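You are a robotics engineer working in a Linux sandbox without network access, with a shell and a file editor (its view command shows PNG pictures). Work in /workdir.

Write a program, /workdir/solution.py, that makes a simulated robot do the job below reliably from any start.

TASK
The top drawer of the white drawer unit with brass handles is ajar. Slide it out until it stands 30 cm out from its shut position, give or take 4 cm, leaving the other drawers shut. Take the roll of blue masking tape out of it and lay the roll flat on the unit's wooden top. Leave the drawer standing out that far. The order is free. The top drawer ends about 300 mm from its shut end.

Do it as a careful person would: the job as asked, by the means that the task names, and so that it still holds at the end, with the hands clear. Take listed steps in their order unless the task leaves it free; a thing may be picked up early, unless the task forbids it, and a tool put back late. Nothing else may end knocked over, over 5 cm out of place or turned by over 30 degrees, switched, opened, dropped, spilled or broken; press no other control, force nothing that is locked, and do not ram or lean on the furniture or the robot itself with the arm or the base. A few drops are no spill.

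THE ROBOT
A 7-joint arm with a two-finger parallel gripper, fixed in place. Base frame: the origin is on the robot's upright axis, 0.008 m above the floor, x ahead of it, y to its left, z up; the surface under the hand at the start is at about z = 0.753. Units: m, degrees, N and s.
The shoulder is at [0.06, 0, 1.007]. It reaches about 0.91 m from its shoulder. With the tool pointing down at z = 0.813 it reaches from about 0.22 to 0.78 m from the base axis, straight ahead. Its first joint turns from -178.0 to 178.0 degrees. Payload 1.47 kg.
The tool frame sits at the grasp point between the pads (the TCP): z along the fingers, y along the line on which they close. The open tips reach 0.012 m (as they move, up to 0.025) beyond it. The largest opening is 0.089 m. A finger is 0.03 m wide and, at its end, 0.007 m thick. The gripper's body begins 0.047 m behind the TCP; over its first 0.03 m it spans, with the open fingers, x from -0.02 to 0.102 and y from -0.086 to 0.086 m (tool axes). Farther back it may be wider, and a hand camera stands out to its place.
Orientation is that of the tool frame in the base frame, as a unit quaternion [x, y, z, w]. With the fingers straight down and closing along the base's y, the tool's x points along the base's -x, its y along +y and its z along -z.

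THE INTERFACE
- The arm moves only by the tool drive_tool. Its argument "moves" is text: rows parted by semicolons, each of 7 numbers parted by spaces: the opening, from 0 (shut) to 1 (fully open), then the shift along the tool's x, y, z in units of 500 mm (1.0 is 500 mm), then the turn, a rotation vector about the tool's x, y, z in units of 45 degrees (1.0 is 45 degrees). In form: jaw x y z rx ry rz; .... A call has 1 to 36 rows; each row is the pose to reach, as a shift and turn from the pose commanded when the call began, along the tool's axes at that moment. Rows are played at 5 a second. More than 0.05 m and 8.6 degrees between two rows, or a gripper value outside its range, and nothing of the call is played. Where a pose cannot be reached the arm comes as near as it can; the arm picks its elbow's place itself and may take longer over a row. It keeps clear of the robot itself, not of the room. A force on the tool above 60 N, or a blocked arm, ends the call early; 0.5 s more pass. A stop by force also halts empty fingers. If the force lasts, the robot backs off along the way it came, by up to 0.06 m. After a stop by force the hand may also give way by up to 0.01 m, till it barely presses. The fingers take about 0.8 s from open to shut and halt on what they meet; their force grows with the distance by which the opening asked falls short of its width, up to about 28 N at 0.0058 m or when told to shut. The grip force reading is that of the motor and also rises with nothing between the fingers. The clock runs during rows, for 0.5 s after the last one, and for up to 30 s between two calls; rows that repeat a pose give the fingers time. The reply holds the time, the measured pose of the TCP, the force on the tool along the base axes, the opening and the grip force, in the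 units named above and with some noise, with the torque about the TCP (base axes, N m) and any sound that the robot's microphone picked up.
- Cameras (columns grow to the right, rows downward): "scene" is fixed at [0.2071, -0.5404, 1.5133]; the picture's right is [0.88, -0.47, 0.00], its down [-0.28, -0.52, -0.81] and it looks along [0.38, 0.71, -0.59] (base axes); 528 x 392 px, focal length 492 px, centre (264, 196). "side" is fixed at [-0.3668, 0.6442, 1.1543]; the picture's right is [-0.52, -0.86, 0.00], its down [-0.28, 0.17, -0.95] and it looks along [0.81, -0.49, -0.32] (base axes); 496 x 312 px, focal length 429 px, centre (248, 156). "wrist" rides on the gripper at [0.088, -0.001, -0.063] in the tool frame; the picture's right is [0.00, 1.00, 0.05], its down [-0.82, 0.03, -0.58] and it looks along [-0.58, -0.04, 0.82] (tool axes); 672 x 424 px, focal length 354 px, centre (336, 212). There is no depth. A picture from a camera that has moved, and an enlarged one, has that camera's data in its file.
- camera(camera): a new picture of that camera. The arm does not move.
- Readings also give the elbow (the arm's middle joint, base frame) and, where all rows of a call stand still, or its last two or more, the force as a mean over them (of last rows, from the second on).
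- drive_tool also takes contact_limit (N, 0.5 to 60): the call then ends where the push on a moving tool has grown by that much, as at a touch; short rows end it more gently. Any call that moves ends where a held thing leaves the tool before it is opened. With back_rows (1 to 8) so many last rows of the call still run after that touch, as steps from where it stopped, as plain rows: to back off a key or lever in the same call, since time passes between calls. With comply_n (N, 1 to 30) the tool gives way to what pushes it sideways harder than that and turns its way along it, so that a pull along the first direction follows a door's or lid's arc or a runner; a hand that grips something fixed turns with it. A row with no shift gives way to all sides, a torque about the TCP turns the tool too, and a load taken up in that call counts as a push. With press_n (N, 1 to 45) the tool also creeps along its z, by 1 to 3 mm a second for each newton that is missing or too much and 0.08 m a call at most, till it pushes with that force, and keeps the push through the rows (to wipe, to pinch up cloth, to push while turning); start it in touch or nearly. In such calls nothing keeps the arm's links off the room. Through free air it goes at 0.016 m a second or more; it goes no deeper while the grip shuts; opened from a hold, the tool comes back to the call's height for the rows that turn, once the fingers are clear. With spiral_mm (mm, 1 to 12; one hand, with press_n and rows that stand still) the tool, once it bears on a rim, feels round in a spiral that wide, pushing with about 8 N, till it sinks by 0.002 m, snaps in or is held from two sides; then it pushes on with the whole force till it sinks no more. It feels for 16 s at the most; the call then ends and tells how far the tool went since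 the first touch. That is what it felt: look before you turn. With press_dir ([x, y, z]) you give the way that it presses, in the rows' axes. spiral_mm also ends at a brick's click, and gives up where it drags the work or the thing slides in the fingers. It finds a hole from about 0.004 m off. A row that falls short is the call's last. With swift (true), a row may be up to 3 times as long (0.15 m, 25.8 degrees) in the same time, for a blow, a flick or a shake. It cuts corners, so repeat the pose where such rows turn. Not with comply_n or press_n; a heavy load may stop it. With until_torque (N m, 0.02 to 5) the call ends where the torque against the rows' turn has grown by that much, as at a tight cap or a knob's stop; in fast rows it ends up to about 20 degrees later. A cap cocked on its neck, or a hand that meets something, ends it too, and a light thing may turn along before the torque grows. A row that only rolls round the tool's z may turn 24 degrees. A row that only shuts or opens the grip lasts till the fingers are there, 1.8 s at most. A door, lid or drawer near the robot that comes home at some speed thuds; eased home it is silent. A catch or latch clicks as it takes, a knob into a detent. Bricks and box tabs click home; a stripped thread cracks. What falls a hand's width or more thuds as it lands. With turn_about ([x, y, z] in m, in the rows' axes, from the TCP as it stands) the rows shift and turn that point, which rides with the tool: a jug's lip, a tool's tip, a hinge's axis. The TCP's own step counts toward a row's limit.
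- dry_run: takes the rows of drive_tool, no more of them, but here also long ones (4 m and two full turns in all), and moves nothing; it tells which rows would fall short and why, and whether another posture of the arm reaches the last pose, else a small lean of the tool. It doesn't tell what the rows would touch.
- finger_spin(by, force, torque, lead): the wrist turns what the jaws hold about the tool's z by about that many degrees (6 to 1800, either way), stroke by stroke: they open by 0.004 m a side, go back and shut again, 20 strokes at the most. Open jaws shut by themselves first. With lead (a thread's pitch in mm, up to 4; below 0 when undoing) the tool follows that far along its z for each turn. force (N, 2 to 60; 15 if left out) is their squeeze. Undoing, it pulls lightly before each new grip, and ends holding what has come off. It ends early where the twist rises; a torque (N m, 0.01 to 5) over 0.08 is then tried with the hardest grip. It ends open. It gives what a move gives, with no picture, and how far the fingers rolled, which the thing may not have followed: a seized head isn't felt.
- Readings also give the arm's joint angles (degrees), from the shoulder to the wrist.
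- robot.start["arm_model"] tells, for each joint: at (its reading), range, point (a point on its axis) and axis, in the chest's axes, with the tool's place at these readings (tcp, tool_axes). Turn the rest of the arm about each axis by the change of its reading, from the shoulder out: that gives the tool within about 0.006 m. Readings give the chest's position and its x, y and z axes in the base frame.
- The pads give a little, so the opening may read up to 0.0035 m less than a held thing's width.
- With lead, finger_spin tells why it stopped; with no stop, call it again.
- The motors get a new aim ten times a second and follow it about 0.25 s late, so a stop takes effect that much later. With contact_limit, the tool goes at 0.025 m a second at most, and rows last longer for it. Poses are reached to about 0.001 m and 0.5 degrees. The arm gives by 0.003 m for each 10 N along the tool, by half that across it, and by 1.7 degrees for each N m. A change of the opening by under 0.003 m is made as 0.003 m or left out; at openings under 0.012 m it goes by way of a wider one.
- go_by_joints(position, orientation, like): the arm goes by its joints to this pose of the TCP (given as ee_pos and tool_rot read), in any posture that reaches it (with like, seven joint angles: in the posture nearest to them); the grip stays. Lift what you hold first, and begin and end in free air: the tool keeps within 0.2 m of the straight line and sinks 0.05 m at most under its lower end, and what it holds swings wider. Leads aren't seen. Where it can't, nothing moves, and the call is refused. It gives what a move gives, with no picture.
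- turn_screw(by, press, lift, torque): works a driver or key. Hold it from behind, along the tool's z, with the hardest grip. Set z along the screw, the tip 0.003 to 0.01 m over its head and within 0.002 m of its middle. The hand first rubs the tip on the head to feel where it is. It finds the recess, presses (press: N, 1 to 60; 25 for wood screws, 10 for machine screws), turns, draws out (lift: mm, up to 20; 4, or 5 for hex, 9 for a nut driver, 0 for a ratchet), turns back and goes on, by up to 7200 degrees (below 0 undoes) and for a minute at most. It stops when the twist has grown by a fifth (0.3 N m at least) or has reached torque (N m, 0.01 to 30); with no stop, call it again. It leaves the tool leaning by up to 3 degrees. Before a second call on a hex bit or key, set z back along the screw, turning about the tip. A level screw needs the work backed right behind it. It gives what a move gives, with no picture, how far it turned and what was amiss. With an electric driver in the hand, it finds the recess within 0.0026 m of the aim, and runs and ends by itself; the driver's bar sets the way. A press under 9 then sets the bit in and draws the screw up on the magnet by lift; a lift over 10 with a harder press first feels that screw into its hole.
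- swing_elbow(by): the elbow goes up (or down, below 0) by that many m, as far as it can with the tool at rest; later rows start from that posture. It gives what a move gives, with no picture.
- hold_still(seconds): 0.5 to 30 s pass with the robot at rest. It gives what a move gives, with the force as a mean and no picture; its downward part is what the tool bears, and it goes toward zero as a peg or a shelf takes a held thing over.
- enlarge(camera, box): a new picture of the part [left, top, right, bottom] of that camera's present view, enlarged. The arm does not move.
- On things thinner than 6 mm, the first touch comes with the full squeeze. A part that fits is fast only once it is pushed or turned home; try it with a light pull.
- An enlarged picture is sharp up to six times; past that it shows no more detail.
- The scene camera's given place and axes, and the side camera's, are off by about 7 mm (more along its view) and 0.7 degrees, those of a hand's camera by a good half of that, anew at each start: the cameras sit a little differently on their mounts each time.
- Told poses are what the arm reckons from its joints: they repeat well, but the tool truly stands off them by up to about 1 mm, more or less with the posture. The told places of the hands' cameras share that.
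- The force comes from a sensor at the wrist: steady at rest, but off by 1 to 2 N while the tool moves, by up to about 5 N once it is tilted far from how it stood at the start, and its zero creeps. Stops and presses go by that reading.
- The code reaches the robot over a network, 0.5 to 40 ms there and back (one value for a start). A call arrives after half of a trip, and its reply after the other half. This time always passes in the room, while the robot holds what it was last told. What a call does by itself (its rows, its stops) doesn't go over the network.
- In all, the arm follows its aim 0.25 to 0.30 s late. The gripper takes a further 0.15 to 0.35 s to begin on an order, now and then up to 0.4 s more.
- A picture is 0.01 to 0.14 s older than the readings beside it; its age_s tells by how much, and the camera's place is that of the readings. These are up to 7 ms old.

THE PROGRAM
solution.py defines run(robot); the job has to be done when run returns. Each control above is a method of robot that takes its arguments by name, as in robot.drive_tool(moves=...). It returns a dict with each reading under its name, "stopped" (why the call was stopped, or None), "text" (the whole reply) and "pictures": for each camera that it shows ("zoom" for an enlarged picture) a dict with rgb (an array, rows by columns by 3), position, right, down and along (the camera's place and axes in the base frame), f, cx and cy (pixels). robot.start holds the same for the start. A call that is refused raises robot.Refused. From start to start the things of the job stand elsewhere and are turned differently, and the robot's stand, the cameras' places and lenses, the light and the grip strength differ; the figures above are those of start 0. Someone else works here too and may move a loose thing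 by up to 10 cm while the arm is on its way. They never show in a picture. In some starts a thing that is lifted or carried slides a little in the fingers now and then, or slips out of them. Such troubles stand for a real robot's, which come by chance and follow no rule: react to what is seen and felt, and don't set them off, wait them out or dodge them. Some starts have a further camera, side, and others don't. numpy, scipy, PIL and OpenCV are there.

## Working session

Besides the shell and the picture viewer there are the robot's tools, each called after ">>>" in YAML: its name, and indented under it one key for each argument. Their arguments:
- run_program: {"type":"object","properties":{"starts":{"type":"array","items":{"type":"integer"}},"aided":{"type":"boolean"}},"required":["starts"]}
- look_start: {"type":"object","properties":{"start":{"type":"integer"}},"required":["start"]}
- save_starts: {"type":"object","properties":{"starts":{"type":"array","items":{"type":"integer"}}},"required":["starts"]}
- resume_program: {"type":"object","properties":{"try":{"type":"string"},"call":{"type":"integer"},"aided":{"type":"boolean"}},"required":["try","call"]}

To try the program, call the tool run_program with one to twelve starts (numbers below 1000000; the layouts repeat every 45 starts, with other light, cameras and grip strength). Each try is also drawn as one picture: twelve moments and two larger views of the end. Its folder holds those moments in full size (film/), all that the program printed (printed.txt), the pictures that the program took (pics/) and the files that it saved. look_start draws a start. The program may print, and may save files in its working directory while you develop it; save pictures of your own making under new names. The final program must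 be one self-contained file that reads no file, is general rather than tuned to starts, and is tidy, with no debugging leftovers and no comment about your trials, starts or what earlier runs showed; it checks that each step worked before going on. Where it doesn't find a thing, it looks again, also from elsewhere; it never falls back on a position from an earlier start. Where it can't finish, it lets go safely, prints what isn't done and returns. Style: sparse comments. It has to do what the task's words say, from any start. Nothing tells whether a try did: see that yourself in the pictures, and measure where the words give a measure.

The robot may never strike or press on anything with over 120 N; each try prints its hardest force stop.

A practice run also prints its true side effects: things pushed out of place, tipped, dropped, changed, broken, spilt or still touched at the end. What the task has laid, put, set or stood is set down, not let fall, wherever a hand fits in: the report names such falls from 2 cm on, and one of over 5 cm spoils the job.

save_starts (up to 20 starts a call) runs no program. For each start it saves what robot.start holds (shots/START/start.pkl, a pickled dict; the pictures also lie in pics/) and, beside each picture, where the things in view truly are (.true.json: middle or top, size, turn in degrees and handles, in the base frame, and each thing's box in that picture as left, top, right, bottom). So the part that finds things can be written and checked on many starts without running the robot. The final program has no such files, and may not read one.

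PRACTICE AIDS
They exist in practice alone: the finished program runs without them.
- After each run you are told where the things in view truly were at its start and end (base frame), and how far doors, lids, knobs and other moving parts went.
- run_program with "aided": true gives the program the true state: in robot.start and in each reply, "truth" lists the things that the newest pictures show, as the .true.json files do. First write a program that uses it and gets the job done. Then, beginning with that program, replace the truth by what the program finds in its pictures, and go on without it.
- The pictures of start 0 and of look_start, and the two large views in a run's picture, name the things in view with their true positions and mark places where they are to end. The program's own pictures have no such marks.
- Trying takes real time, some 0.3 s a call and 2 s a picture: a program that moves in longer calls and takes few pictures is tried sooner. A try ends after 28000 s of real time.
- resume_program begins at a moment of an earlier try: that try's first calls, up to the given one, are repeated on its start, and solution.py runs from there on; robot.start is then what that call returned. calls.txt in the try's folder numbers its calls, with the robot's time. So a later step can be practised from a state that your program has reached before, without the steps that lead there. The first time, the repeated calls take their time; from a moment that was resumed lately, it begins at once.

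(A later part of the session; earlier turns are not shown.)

>>> run_program:
  starts: [30,31,32,33,34,35,36,37,38,39]

```text
start 30: the program ran to its end; ended at 94 s after 54 calls; force stops 0; side effects: none; picture: runs/031_start30/film.png
truly, at the start (base frame, m): top drawer middle [0.605, 0.347, 0.679], slid to 0.06 (shut 0.0, open 0.475); top of the drawer unit top [0.737, 0.357, 0.773], turned -86.0 degrees; kitchen scale tare button middle [0.575, 0.134, 0.792], slid to -0.0 (shut 0.0, open 0.002); turntable switch middle [0.527, -0.075, 0.774], turned to -7.0 degrees (shut -7.0, open 7.0); turntable platter middle [0.635, -0.067, 0.79], turned to 0.0 degrees (shut 0.0, open 360.0); display turntable middle [0.631, -0.067, 0.77], turned -86.0 degrees; kitchen scale middle [0.596, 0.234, 0.782], turned -44.0 degrees; left turret hatch middle [0.689, -0.273, 0.823], turned to -0.0 degrees (shut 0.0, open 110.0); UV key middle [0.824, -0.073, 0.795], slid to -0.0 (shut 0.0, open 0.002); tank turret middle [0.687, -0.289, 0.812], turned to -0.0 degrees (shut 0.0, open 90.0); right turret hatch middle [0.677, -0.302, 0.823], turned to -0.0 degrees (shut 0.0, open 110.0); curing box lid middle [0.888, -0.018, 0.852], turned to -0.0 degrees (shut 0.0, open 105.0); model tank middle [0.687, -0.289, 0.776], turned -24.0 degrees; printed resin barrier middle [0.797, -0.155, 0.766], turned -56.0 degrees
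truly, at the end (base frame, m): top drawer middle [0.365, 0.328, 0.679], slid to 0.3003 (shut 0.0, open 0.475); masking tape middle [0.702, 0.404, 0.786], turned -142.0 degrees; top of the drawer unit top [0.737, 0.357, 0.773], turned -86.0 degrees; weighing cup middle [0.545, 0.418, 0.798], turned -96.0 degrees; clothes peg's jaw middle [0.346, 0.22, 0.677], turned to -0.0 degrees (shut 0.0, open 14.0); clothes peg's jaw middle [0.375, 0.223, 0.677], turned to -0.0 degrees (shut 0.0, open 14.0); clothes peg middle [0.345, 0.226, 0.67], turned -81.0 degrees; clothes peg middle [0.375, 0.229, 0.67], turned -90.0 degrees; clothes peg's jaw middle [0.406, 0.225, 0.677], turned to -0.0 degrees (shut 0.0, open 14.0); pencil middle [0.357, 0.48, 0.671], turned -7.0 degrees; kitchen scale middle [0.596, 0.234, 0.782], turned -44.0 degrees; ruler middle [0.468, 0.447, 0.669], turned 4.0 degrees; kitchen scale tare button middle [0.575, 0.134, 0.792], slid to -0.0 (shut 0.0, open 0.002)
truly, parts that move: top drawer slides from 0 (shut) to 475 (open) mm: 60 at the start, 59.4 to 300.4 on the way, 300.3 at the end; kitchen scale tare button slides from 0 (shut) to 2 (open) mm: -0 at the start, -0 to -0 on the way, -0 at the end; turntable switch turns from -7 (shut) to 7 (open) degrees: -7 at the start, -7 to -7 on the way, -7 at the end; turntable platter turns from 0 (shut) to 360 (open) degrees: 0 at the start, 0 to 0 on the way, 0 at the end; left turret hatch turns from 0 (shut) to 110 (open) degrees: -0 at the start, -0 to -0 on the way, -0 at the end; UV key slides from 0 (shut) to 2 (open) mm: -0 at the start, -0 to -0 on the way, -0 at the end; tank turret turns from 0 (shut) to 90 (open) degrees: -0 at the start, -0 to -0 on the way, -0 at the end; right turret hatch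 turns from 0 (shut) to 110 (open) degrees: -0 at the start, -0 to -0 on the way, -0 at the end
Done: the roll lies on the top and the drawer stands 30 cm out.

start 31: the program ran to its end; ended at 90 s after 52 calls; force stops 0; side effects: none; picture: runs/031_start31/film.png
truly, at the start (base frame, m): top drawer middle [0.676, 0.332, 0.678], slid to 0.06 (shut 0.0, open 0.475); masking tape middle [0.572, 0.301, 0.68], turned -85.0 degrees; top of the drawer unit top [0.808, 0.343, 0.772], turned -85.0 degrees; kitchen scale tare button middle [0.545, 0.282, 0.791], slid to -0.0 (shut 0.0, open 0.002); turntable switch middle [0.599, -0.09, 0.773], turned to -7.0 degrees (shut -7.0, open 7.0); kitchen scale middle [0.646, 0.273, 0.781], turned -128.0 degrees; clothes peg's jaw middle [0.56, 0.186, 0.676], turned to -0.0 degrees (shut 0.0, open 14.0); turntable platter middle [0.707, -0.082, 0.789], turned to 0.0 degrees (shut 0.0, open 360.0); clothes peg middle [0.558, 0.192, 0.669], turned -80.0 degrees; display turntable middle [0.703, -0.082, 0.769], turned -85.0 degrees; weighing cup middle [0.566, 0.475, 0.797], turned -90.0 degrees
truly, at the end (base frame, m): top drawer middle [0.435, 0.313, 0.678], slid to 0.3022 (shut 0.0, open 0.475); masking tape middle [0.69, 0.457, 0.785], turned -132.0 degrees; top of the drawer unit top [0.808, 0.343, 0.772], turned -85.0 degrees; kitchen scale tare button middle [0.545, 0.282, 0.791], slid to -0.0 (shut 0.0, open 0.002); weighing cup middle [0.566, 0.475, 0.797], turned -90.0 degrees; pencil middle [0.351, 0.422, 0.67], turned -4.0 degrees; ruler middle [0.44, 0.394, 0.668], turned 5.0 degrees; clothes peg's jaw middle [0.378, 0.172, 0.676], turned to -0.0 degrees (shut 0.0, open 14.0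); kitchen scale middle [0.646, 0.273, 0.781], turned -128.0 degrees; clothes peg's jaw middle [0.347, 0.169, 0.676], turned to -0.0 degrees (shut 0.0, open 14.0); clothes peg's jaw middle [0.318, 0.167, 0.676], turned to -0.0 degrees (shut 0.0, open 14.0); clothes peg middle [0.377, 0.178, 0.669], turned -77.0 degrees; clothes peg middle [0.347, 0.176, 0.669], turned -89.0 degrees; clothes peg middle [0.317, 0.173, 0.669], turned -80.0 degrees
truly, parts that move: top drawer slides from 0 (shut) to 475 (open) mm: 60 at the start, 60 to 302.2 on the way, 302.2 at the end; kitchen scale tare button slides from 0 (shut) to 2 (open) mm: -0 at the start, -0 to -0 on the way, -0 at the end; turntable switch turns from -7 (shut) to 7 (open) degrees: -7 at the start, -7 to -7 on the way, -7 at the end; clothes peg's jaw turns from 0 (shut) to 14 (open) degrees: -0 at the start, -0 to -0 on the way, -0 at the end; turntable platter turns from 0 (shut) to 360 (open) degrees: 0 at the start, 0 to 0 on the way, 0 at the end; dial turns from 0 (shut) to 355 (open) degrees: 0 at the start, 0 to 0 on the way, 0 at the end; curing box lid turns from 0 (shut) to 105 (open) degrees: -0 at the start, -0 to -0 on the way, -0 at the end; clothes peg's jaw turns from 0 (shut) to 14 (open) degrees: -0 at the start, -0 to -0 on the way, -0 at the end
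Done: the roll lies on the top and the drawer stands 30 cm out.

start 32: the program ran to its end; ended at 79 s after 47 calls; force stops 0; side effects: none; picture: runs/031_start32/film.png
truly, at the start (base frame, m): top drawer middle [0.604, -0.274, 0.682], slid to 0.06 (shut 0.0, open 0.475); top of the drawer unit top [0.698, -0.368, 0.775], turned -135.0 degrees; weighing cup middle [0.632, -0.144, 0.8], turned -171.0 degrees; model grit tub lid middle [0.727, -0.244, 0.83], turned -94.0 degrees; model grit tub middle [0.73, -0.244, 0.803], turned -94.0 degrees
truly, at the end (base frame, m): top drawer middle [0.459, -0.129, 0.682], slid to 0.2647 (shut 0.0, open 0.475); top of the drawer unit top [0.698, -0.368, 0.775], turned -135.0 degrees; weighing cup middle [0.632, -0.144, 0.8], turned -171.0 degrees; clothes peg's jaw middle [0.36, -0.179, 0.68], turned to -0.0 degrees (shut 0.0, open 14.0); clothes peg's jaw middle [0.38, -0.2, 0.68], turned to -0.0 degrees (shut 0.0, open 14.0); clothes peg middle [0.364, -0.174, 0.673], turned -130.0 degrees; clothes peg middle [0.385, -0.196, 0.673], turned -139.0 degrees; clothes peg's jaw middle [0.402, -0.222, 0.68], turned to -0.0 degrees (shut 0.0, open 14.0); pencil middle [0.59, -0.047, 0.673], turned -45.0 degrees; clothes peg middle [0.406, -0.217, 0.673], turned -127.0 degrees; ruler middle [0.611, -0.125, 0.671], turned -45.0 degrees; kitchen scale tare button middle [0.454, -0.381, 0.794], slid to -0.0 (shut 0.0, open 0.002); model grit tub lid middle [0.727, -0.244, 0.83], turned -94.0 degrees; kitchen scale middle [0.556, -0.38, 0.784], turned -122.0 degrees; model grit tub middle [0.73, -0.244, 0.803], turned -94.0 degrees
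truly, parts that move: top drawer slides from 0 (shut) to 475 (open) mm: 60 at the start, 59.3 to 266.1 on the way, 264.7 at the end; kitchen scale tare button slides from 0 (shut) to 2 (open) mm: -0 at the start, -0 to -0 on the way, -0 at the end; dial turns from 0 (shut) to 355 (open) degrees: 0 at the start, 0 to 0 on the way, 0 at the end; curing box lid turns from 0 (shut) to 105 (open) degrees: -0 at the start, -0 to -0 on the way, -0 at the end; turntable platter turns from 0 (shut) to 360 (open) degrees: 0 at the start, 0 to 0 on the way, 0 at the end; clothes peg's jaw turns from 0 (shut) to 14 (open) degrees: -0 at the start, -0 to -0 on the way, -0 at the end; clothes peg's jaw turns from 0 (shut) to 14 (open) degrees: -0 at the start, -0 to -0 on the way, -0 at the end; clothes peg's jaw turns from 0 (shut) to 14 (open) degrees: -0 at the start, -0 to -0 on the way, -0 at the end
Stopped: the roll lies too far back in the drawer to be reached
Stopped: the drawer stands 26 cm out
Not done: the roll of tape doesn't lie flat on the unit's top.
Not done: the top drawer doesn't stand 30 cm out.

start 33: the program ran to its end; ended at 87 s after 52 calls; force stops 0; side effects: none; picture: runs/031_start33/film.png
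truly, at the start (base frame, m): top drawer middle [0.625, 0.339, 0.685], slid to 0.06 (shut 0.0, open 0.475); top of the drawer unit top [0.757, 0.353, 0.778], turned -84.0 degrees; weighing cup middle [0.519, 0.468, 0.804], turned -62.0 degrees; clothes peg's jaw middle [0.48, 0.216, 0.683], turned to -0.0 degrees (shut 0.0, open 14.0); kitchen scale middle [0.674, 0.239, 0.787], turned -27.0 degrees; clothes peg's jaw middle [0.509, 0.219, 0.683], turned to -0.0 degrees (shut 0.0, open 14.0); clothes peg middle [0.479, 0.222, 0.676], turned -79.0 degrees; clothes peg middle [0.509, 0.226, 0.676], turned -88.0 degrees; kitchen scale tare button middle [0.683, 0.137, 0.797], slid to -0.0 (shut 0.0, open 0.002); model grit tub lid middle [0.736, 0.423, 0.833], turned -48.0 degrees
truly, at the end (base frame, m): top drawer middle [0.385, 0.313, 0.685], slid to 0.301 (shut 0.0, open 0.475); masking tape middle [0.55, 0.347, 0.791], turned 163.0 degrees; top of the drawer unit top [0.757, 0.353, 0.778], turned -84.0 degrees; weighing cup middle [0.519, 0.468, 0.804], turned -62.0 degrees; ruler middle [0.345, 0.406, 0.674], turned 3.0 degrees; clothes peg's jaw middle [0.301, 0.196, 0.683], turned to -0.0 degrees (shut 0.0, open 14.0); clothes peg's jaw middle [0.27, 0.193, 0.683], turned to -0.0 degrees (shut 0.0, open 14.0); pencil middle [0.282, 0.453, 0.677], turned 6.0 degrees; clothes peg middle [0.299, 0.203, 0.676], turned -76.0 degrees; clothes peg's jaw middle [0.241, 0.19, 0.683], turned to -0.0 degrees (shut 0.0, open 14.0); clothes peg middle [0.269, 0.2, 0.676], turned -88.0 degrees; kitchen scale middle [0.674, 0.239, 0.787], turned -27.0 degrees
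truly, parts that move: top drawer slides from 0 (shut) to 475 (open) mm: 60 at the start, 59.9 to 301 on the way, 301 at the end; clothes peg's jaw turns from 0 (shut) to 14 (open) degrees: -0 at the start, -0 to -0 on the way, -0 at the end; clothes peg's jaw turns from 0 (shut) to 14 (open) degrees: -0 at the start, -0 to -0 on the way, -0 at the end; kitchen scale tare button slides from 0 (shut) to 2 (open) mm: -0 at the start, -0 to -0 on the way, -0 at the end; clothes peg's jaw turns from 0 (shut) to 14 (open) degrees: -0 at the start, -0 to -0 on the way, -0 at the end; dial turns from 0 (shut) to 355 (open) degrees: 0 at the start, 0 to 0 on the way, 0 at the end; curing box lid turns from 0 (shut) to 105 (open) degrees: -0 at the start, -0 to -0 on the way, -0 at the end; second drawer slides from 0 (shut) to 475 (open) mm: 0 at the start, 0 to 0 on the way, 0 at the end
Done: the roll lies on the top and the drawer stands 30 cm out.

start 34: the program ran to its end; ended at 147 s after 83 calls; force stops 0; side effects: none; picture: runs/031_start34/film.png
truly, at the start (base frame, m): top drawer middle [0.646, 0.343, 0.693], slid to 0.06 (shut 0.0, open 0.475); top of the drawer unit top [0.779, 0.352, 0.787], turned -86.0 degrees; kitchen scale tare button middle [0.58, 0.181, 0.806], slid to -0.0 (shut 0.0, open 0.002); kitchen scale middle [0.624, 0.273, 0.796], turned -58.0 degrees; weighing cup middle [0.555, 0.481, 0.812], turned -109.0 degrees; clothes peg's jaw middle [0.559, 0.232, 0.69], turned to -0.0 degrees (shut 0.0, open 14.0); clothes peg middle [0.558, 0.238, 0.684], turned -81.0 degrees
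truly, at the end (base frame, m): top drawer middle [0.403, 0.328, 0.693], slid to 0.3032 (shut 0.0, open 0.475); masking tape middle [0.83, 0.4, 0.798], turned -37.0 degrees; top of the drawer unit top [0.779, 0.352, 0.787], turned -86.0 degrees; weighing cup middle [0.555, 0.481, 0.812], turned -109.0 degrees; ruler middle [0.413, 0.397, 0.682], turned 14.0 degrees; clothes peg's jaw middle [0.346, 0.218, 0.69], turned to -0.0 degrees (shut 0.0, open 14.0); clothes peg's jaw middle [0.317, 0.216, 0.69], turned to -0.0 degrees (shut 0.0, open 14.0); clothes peg's jaw middle [0.377, 0.22, 0.69], turned to -0.0 degrees (shut 0.0, open 14.0); clothes peg middle [0.346, 0.224, 0.684], turned -90.0 degrees; clothes peg middle [0.316, 0.222, 0.684], turned -81.0 degrees; clothes peg middle [0.376, 0.226, 0.684], turned -78.0 degrees; pencil middle [0.369, 0.476, 0.685], turned 4.0 degrees; kitchen scale middle [0.624, 0.273, 0.796], turned -58.0 degrees; model grit tub lid middle [0.717, 0.456, 0.841], turned -116.0 degrees; model grit tub middle [0.72, 0.455, 0.814], turned -116.0 degrees
truly, parts that move: top drawer slides from 0 (shut) to 475 (open) mm: 60 at the start, 59.9 to 342.2 on the way, 303.2 at the end; kitchen scale tare button slides from 0 (shut) to 2 (open) mm: -0 at the start, -0 to -0 on the way, -0 at the end; clothes peg's jaw turns from 0 (shut) to 14 (open) degrees: -0 at the start, -0 to -0 on the way, -0 at the end; dial turns from 0 (shut) to 355 (open) degrees: 0 at the start, 0 to 0 on the way, 0 at the end; curing box lid turns from 0 (shut) to 105 (open) degrees: -0 at the start, -0 to -0 on the way, -0 at the end; turntable platter turns from 0 (shut) to 360 (open) degrees: 0 at the start, 0 to 0 on the way, 0 at the end; second drawer slides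 from 0 (shut) to 475 (open) mm: 0 at the start, 0 to 0 on the way, 0 at the end; third drawer slides from 0 (shut) to 475 (open) mm: 0 at the start, 0 to 0 on the way, 0 at the end
Done: the roll lies on the top and the drawer stands 30 cm out.

start 35: the program ran to its end; ended at 147 s after 82 calls; force stops 0; side effects: none; picture: runs/031_start35/film.png
truly, at the start (base frame, m): top drawer middle [0.673, 0.259, 0.687], slid to 0.06 (shut 0.0, open 0.475); top of the drawer unit top [0.806, 0.253, 0.78], turned -92.0 degrees; kitchen scale tare button middle [0.532, 0.188, 0.799], slid to -0.0 (shut 0.0, open 0.002); kitchen scale middle [0.634, 0.188, 0.789], turned -122.0 degrees; turntable switch middle [0.546, -0.151, 0.781], turned to -7.0 degrees (shut -7.0, open 7.0); turntable platter middle [0.653, -0.156, 0.797], turned to 0.0 degrees (shut 0.0, open 360.0); weighing cup middle [0.615, 0.417, 0.805], turned -74.0 degrees; display turntable middle [0.649, -0.156, 0.777], turned -92.0 degrees
truly, at the end (base frame, m): top drawer middle [0.435, 0.269, 0.687], slid to 0.2982 (shut 0.0, open 0.475); masking tape middle [0.71, 0.343, 0.794], turned 0.0 degrees; top of the drawer unit top [0.806, 0.253, 0.78], turned -92.0 degrees; kitchen scale tare button middle [0.532, 0.188, 0.799], slid to -0.0 (shut 0.0, open 0.002); clothes peg's jaw middle [0.369, 0.165, 0.685], turned to -0.0 degrees (shut 0.0, open 14.0); clothes peg's jaw middle [0.34, 0.166, 0.685], turned to -0.0 degrees (shut 0.0, open 14.0); clothes peg's jaw middle [0.4, 0.163, 0.685], turned to -0.0 degrees (shut 0.0, open 14.0); weighing cup middle [0.615, 0.417, 0.805], turned -74.0 degrees; clothes peg middle [0.37, 0.171, 0.678], turned -96.0 degrees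; clothes peg middle [0.34, 0.173, 0.678], turned -87.0 degrees; clothes peg middle [0.4, 0.17, 0.678], turned -84.0 degrees; ruler middle [0.473, 0.36, 0.676], turned 19.0 degrees; pencil middle [0.42, 0.419, 0.678], turned -2.0 degrees; kitchen scale middle [0.634, 0.188, 0.789], turned -122.0 degrees
truly, parts that move: top drawer slides from 0 (shut) to 475 (open) mm: 60 at the start, 57.6 to 353 on the way, 298.2 at the end; kitchen scale tare button slides from 0 (shut) to 2 (open) mm: -0 at the start, -0 to -0 on the way, -0 at the end; turntable switch turns from -7 (shut) to 7 (open) degrees: -7 at the start, -7 to -7 on the way, -7 at the end; turntable platter turns from 0 (shut) to 360 (open) degrees: 0 at the start, 0 to 0 on the way, 0 at the end; dial turns from 0 (shut) to 355 (open) degrees: 0 at the start, 0 to 0 on the way, 0 at the end; curing box lid turns from 0 (shut) to 105 (open) degrees: -0 at the start, -0 to -0 on the way, -0 at the end; clothes peg's jaw turns from 0 (shut) to 14 (open) degrees: -0 at the start, -0 to -0 on the way, -0 at the end; clothes peg's jaw turns from 0 (shut) to 14 (open) degrees: -0 at the start, -0 to -0 on the way, -0 at the end
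Done: the roll lies on the top and the drawer stands 30 cm out.

start 36: the program ran to its end; ended at 177 s after 101 calls; force stops 0; side effects: none; picture: runs/031_start36/film.png
truly, at the start (base frame, m): top drawer middle [0.659, 0.234, 0.679], slid to 0.06 (shut 0.0, open 0.475); top of the drawer unit top [0.792, 0.225, 0.773], turned -94.0 degrees; kitchen scale tare button middle [0.581, 0.157, 0.792], slid to -0.0 (shut 0.0, open 0.002); clothes peg's jaw middle [0.522, 0.092, 0.676], turned to -0.0 degrees (shut 0.0, open 14.0); clothes peg's jaw middle [0.551, 0.09, 0.676], turned to -0.0 degrees (shut 0.0, open 14.0); clothes peg middle [0.552, 0.095, 0.67], turned -98.0 degrees; kitchen scale middle [0.682, 0.14, 0.782], turned -132.0 degrees; clothes peg middle [0.582, 0.094, 0.67], turned -86.0 degrees; weighing cup middle [0.675, 0.391, 0.798], turned -134.0 degrees; pencil middle [0.592, 0.376, 0.671], turned -25.0 degrees
truly, at the end (base frame, m): top drawer middle [0.42, 0.249, 0.679], slid to 0.2997 (shut 0.0, open 0.475); masking tape middle [0.583, 0.308, 0.785], turned 123.0 degrees; top of the drawer unit top [0.792, 0.225, 0.773], turned -94.0 degrees; kitchen scale tare button middle [0.581, 0.157, 0.792], slid to -0.0 (shut 0.0, open 0.002); ruler middle [0.447, 0.309, 0.669], turned 0.0 degrees; pencil middle [0.352, 0.391, 0.671], turned -25.0 degrees; clothes peg's jaw middle [0.343, 0.103, 0.676], turned to -0.0 degrees (shut 0.0, open 14.0); clothes peg's jaw middle [0.312, 0.105, 0.676], turned to -0.0 degrees (shut 0.0, open 14.0); clothes peg's jaw middle [0.283, 0.107, 0.676], turned to -0.0 degrees (shut 0.0, open 14.0); clothes peg middle [0.343, 0.109, 0.67], turned -86.0 degrees; clothes peg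 middle [0.313, 0.111, 0.67], turned -98.0 degrees; clothes peg middle [0.283, 0.113, 0.67], turned -89.0 degrees; weighing cup middle [0.675, 0.391, 0.798], turned -134.0 degrees; kitchen scale middle [0.682, 0.14, 0.782], turned -132.0 degrees
truly, parts that move: top drawer slides from 0 (shut) to 475 (open) mm: 60 at the start, 59.3 to 334.7 on the way, 299.7 at the end; kitchen scale tare button slides from 0 (shut) to 2 (open) mm: -0 at the start, -0 to -0 on the way, -0 at the end; clothes peg's jaw turns from 0 (shut) to 14 (open) degrees: -0 at the start, -0 to -0 on the way, -0 at the end; clothes peg's jaw turns from 0 (shut) to 14 (open) degrees: -0 at the start, -0 to -0 on the way, -0 at the end; dial turns from 0 (shut) to 355 (open) degrees: 0 at the start, 0 to 0 on the way, 0 at the end; curing box lid turns from 0 (shut) to 105 (open) degrees: -0 at the start, -0 to -0 on the way, -0 at the end; turntable platter turns from 0 (shut) to 360 (open) degrees: 0 at the start, 0 to 0 on the way, 0 at the end; clothes peg's jaw turns from 0 (shut) to 14 (open) degrees: -0 at the start, -0 to -0 on the way, -0 at the end
The roll didn't arrive in the fingers; looking again.
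The roll didn't arrive in the fingers; looking again.
Done: the roll lies on the top and the drawer stands 30 cm out.

start 37: the program ran to its end; ended at 174 s after 92 calls; force stops 0; side effects: none; picture: runs/031_start37/film.png
truly, at the start (base frame, m): top drawer middle [0.651, 0.287, 0.687], slid to 0.06 (shut 0.0, open 0.475); top of the drawer unit top [0.784, 0.289, 0.781], turned -89.0 degrees; kitchen scale tare button middle [0.546, 0.094, 0.8], slid to -0.0 (shut 0.0, open 0.002); weighing cup middle [0.61, 0.36, 0.806], turned -145.0 degrees; kitchen scale middle [0.633, 0.147, 0.79], turned -92.0 degrees; model grit tub lid middle [0.713, 0.453, 0.835], turned -39.0 degrees
truly, at the end (base frame, m): top drawer middle [0.412, 0.283, 0.687], slid to 0.2999 (shut 0.0, open 0.475); masking tape middle [0.739, 0.331, 0.793], turned -88.0 degrees; top of the drawer unit top [0.784, 0.289, 0.781], turned -89.0 degrees; weighing cup middle [0.61, 0.36, 0.806], turned -145.0 degrees; clothes peg's jaw middle [0.361, 0.175, 0.685], turned to -0.0 degrees (shut 0.0, open 14.0); clothes peg's jaw middle [0.39, 0.176, 0.685], turned to -0.0 degrees (shut 0.0, open 14.0); clothes peg middle [0.36, 0.182, 0.678], turned -84.0 degrees; pencil middle [0.394, 0.422, 0.679], turned 4.0 degrees; clothes peg's jaw middle [0.421, 0.176, 0.685], turned to -0.0 degrees (shut 0.0, open 14.0); clothes peg middle [0.39, 0.182, 0.678], turned -93.0 degrees; kitchen scale tare button middle [0.546, 0.094, 0.8], slid to -0.0 (shut 0.0, open 0.002); ruler middle [0.496, 0.394, 0.677], turned 1.0 degrees; kitchen scale middle [0.633, 0.147, 0.79], turned -92.0 degrees; model grit tub lid middle [0.713, 0.453, 0.835], turned -39.0 degrees; model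 grit tub middle [0.715, 0.455, 0.808], turned -39.0 degrees
truly, parts that move: top drawer slides from 0 (shut) to 475 (open) mm: 60 at the start, 58.7 to 341.4 on the way, 299.9 at the end; kitchen scale tare button slides from 0 (shut) to 2 (open) mm: -0 at the start, -0 to -0 on the way, -0 at the end; dial turns from 0 (shut) to 355 (open) degrees: 0 at the start, 0 to 0 on the way, 0 at the end; curing box lid turns from 0 (shut) to 105 (open) degrees: -0 at the start, -0 to -0 on the way, -0 at the end; turntable platter turns from 0 (shut) to 360 (open) degrees: 0 at the start, 0 to 0 on the way, 0 at the end; clothes peg's jaw turns from 0 (shut) to 14 (open) degrees: -0 at the start, -0 to -0 on the way, -0 at the end; clothes peg's jaw turns from 0 (shut) to 14 (open) degrees: -0 at the start, -0 to -0 on the way, -0 at the end; clothes peg's jaw turns from 0 (shut) to 14 (open) degrees: -0 at the start, -0 to -0 on the way, -0 at the end
The roll didn't arrive in the fingers; looking again.
Done: the roll lies on the top and the drawer stands 30 cm out.

start 38: the program ran to its end; ended at 259 s after 107 calls; force stops 0; side effects: none; picture: runs/031_start38/film.png
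truly, at the start (base frame, m): top drawer middle [0.639, -0.208, 0.691], slid to 0.06 (shut 0.0, open 0.475); top of the drawer unit top [0.74, -0.294, 0.784], turned -130.0 degrees; turntable switch middle [0.287, -0.454, 0.785], turned to -7.0 degrees (shut -7.0, open 7.0); turntable platter middle [0.369, -0.524, 0.801], turned to 0.0 degrees (shut 0.0, open 360.0); display turntable middle [0.366, -0.521, 0.781], turned -130.0 degrees; kitchen scale tare button middle [0.532, -0.342, 0.803], slid to -0.0 (shut 0.0, open 0.002); kitchen scale middle [0.62, -0.291, 0.793], turned -92.0 degrees; UV key middle [0.5, -0.661, 0.806], slid to -0.0 (shut 0.0, open 0.002); tank turret middle [0.25, -0.718, 0.823], turned to -0.0 degrees (shut 0.0, open 90.0); curing box lid middle [0.584, -0.667, 0.864], turned to -0.0 degrees (shut 0.0, open 105.0); printed resin barrier middle [0.423, -0.7, 0.776], turned -100.0 degrees; model tank middle [0.25, -0.718, 0.788], turned -68.0 degrees; weighing cup middle [0.631, -0.11, 0.809], turned -84.0 degrees; UV curing box middle [0.587, -0.669, 0.814], turned -130.0 degrees
truly, at the end (base frame, m): top drawer middle [0.466, -0.063, 0.691], slid to 0.286 (shut 0.0, open 0.475); masking tape middle [0.836, -0.255, 0.797], turned 179.0 degrees; top of the drawer unit top [0.74, -0.294, 0.784], turned -130.0 degrees; weighing cup middle [0.631, -0.11, 0.809], turned -84.0 degrees; clothes peg's jaw middle [0.346, -0.1, 0.689], turned to -0.0 degrees (shut 0.0, open 14.0); clothes peg's jaw middle [0.367, -0.119, 0.689], turned to -0.0 degrees (shut 0.0, open 14.0); clothes peg's jaw middle [0.392, -0.14, 0.689], turned to -0.0 degrees (shut 0.0, open 14.0); clothes peg middle [0.349, -0.095, 0.681], turned -125.0 degrees; clothes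 peg middle [0.371, -0.115, 0.681], turned -133.0 degrees; clothes peg middle [0.394, -0.134, 0.681], turned -116.0 degrees; pencil middle [0.564, 0.051, 0.682], turned -40.0 degrees; ruler middle [0.592, -0.065, 0.68], turned -25.0 degrees; kitchen scale middle [0.62, -0.291, 0.793], turned -92.0 degrees; kitchen scale tare button middle [0.532, -0.342, 0.803], slid to -0.0 (shut 0.0, open 0.002); model grit tub lid middle [0.789, -0.132, 0.839], turned -152.0 degrees; model grit tub middle [0.791, -0.134, 0.812], turned -152.0 degrees
truly, parts that move: top drawer slides from 0 (shut) to 475 (open) mm: 60 at the start, 58.4 to 286.7 on the way, 286 at the end; turntable switch turns from -7 (shut) to 7 (open) degrees: -7 at the start, -7 to -7 on the way, -7 at the end; turntable platter turns from 0 (shut) to 360 (open) degrees: 0 at the start, 0 to 0 on the way, 0 at the end; kitchen scale tare button slides from 0 (shut) to 2 (open) mm: -0 at the start, -0 to -0 on the way, -0 at the end; UV key slides from 0 (shut) to 2 (open) mm: -0 at the start, -0 to -0 on the way, -0 at the end; tank turret turns from 0 (shut) to 90 (open) degrees: -0 at the start, -0 to -0 on the way, -0 at the end; curing box lid turns from 0 (shut) to 105 (open) degrees: -0 at the start, -0 to -0 on the way, -0 at the end; dial turns from 0 (shut) to 355 (open) degrees: 0 at the start, 0 to 0 on the way, 0 at the end
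Done: the roll lies on the top and the drawer stands 29 cm out.

start 39: the program ran to its end; ended at 175 s after 85 calls; force stops 0; side effects: none; picture: runs/031_start39/film.png
truly, at the start (base frame, m): top drawer middle [0.637, -0.281, 0.683], slid to 0.06 (shut 0.0, open 0.475); top of the drawer unit top [0.734, -0.371, 0.777], turned -133.0 degrees; kitchen scale tare button middle [0.507, -0.262, 0.796], slid to -0.0 (shut 0.0, open 0.002); kitchen scale middle [0.602, -0.299, 0.786], turned -144.0 degrees; weighing cup middle [0.732, -0.145, 0.802], turned -99.0 degrees
truly, at the end (base frame, m): top drawer middle [0.461, -0.116, 0.683], slid to 0.3007 (shut 0.0, open 0.475); masking tape middle [0.686, -0.539, 0.789], turned 87.0 degrees; top of the drawer unit top [0.734, -0.371, 0.777], turned -133.0 degrees; kitchen scale tare button middle [0.507, -0.262, 0.796], slid to -0.0 (shut 0.0, open 0.002); ruler middle [0.518, -0.092, 0.673], turned -17.0 degrees; clothes peg's jaw middle [0.337, -0.147, 0.682], turned to -0.0 degrees (shut 0.0, open 14.0); clothes peg's jaw middle [0.36, -0.168, 0.682], turned to -0.0 degrees (shut 0.0, open 14.0); clothes peg's jaw middle [0.316, -0.127, 0.682], turned to -0.0 degrees (shut 0.0, open 14.0); clothes peg middle [0.342, -0.142, 0.674], turned -137.0 degrees; pencil middle [0.542, 0.013, 0.675], turned -43.0 degrees; clothes peg middle [0.32, -0.122, 0.674], turned -128.0 degrees; kitchen scale middle [0.602, -0.299, 0.786], turned -144.0 degrees; weighing cup middle [0.732, -0.145, 0.802], turned -99.0 degrees; model grit tub lid middle [0.803, -0.222, 0.831], turned -179.0 degrees
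truly, parts that move: top drawer slides from 0 (shut) to 475 (open) mm: 60 at the start, 59.9 to 302.1 on the way, 300.7 at the end; kitchen scale tare button slides from 0 (shut) to 2 (open) mm: -0 at the start, -0 to -0 on the way, -0 at the end; dial turns from 0 (shut) to 355 (open) degrees: 0 at the start, 0 to 0 on the way, 0 at the end; curing box lid turns from 0 (shut) to 105 (open) degrees: -0 at the start, -0 to -0 on the way, -0 at the end; turntable platter turns from 0 (shut) to 360 (open) degrees: 0 at the start, 0 to 0 on the way, 0 at the end; clothes peg's jaw turns from 0 (shut) to 14 (open) degrees: -0 at the start, -0 to -0 on the way, -0 at the end; clothes peg's jaw turns from 0 (shut) to 14 (open) degrees: -0 at the start, -0 to -0 on the way, -0 at the end; clothes peg's jaw turns from 0 (shut) to 14 (open) degrees: -0 at the start, -0 to -0 on the way, -0 at the end
Done: the roll lies on the top and the drawer stands 30 cm out.
```

```bash
cd /workdir && ls && ls runs/031_start32 && cat runs/031_start32/printed.txt
```

```text
blue.pkl
cand_031.py
cov.txt
dev.py
dev2.py
dev3.py
drop.py
fits.pkl
good_025.py
good_026.py
good_027_final.py
good_029_final.py
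good_030_final.py
head.py
kin.py
ov.py
pics
probe_lib.py
runs
s.sh
shots
solution.py
src
start0
t1.py
t10.py
t11.py
t12.py
t13.py
t14.py
t15.py
t16.py
t17.py
t18.py
t19.py
t2.py
t20.py
t21.py
t22.py
t23.py
t24.py
t25.py
t26.py
t27.py
t28.py
t29.py
t3.py
t30.py
t31.py
t4.py
t5.py
t6.py
t7.py
t8.py
t9.py
trace.py
truefits.pkl
tt.py
calls.txt
film
film.png
pics
printed.txt
solution.py
Stopped: the roll lies too far back in the drawer to be reached
Stopped: the drawer stands 26 cm out
Not done: the roll of tape doesn't lie flat on the unit's top.
Not done: the top drawer doesn't stand 30 cm out.
```

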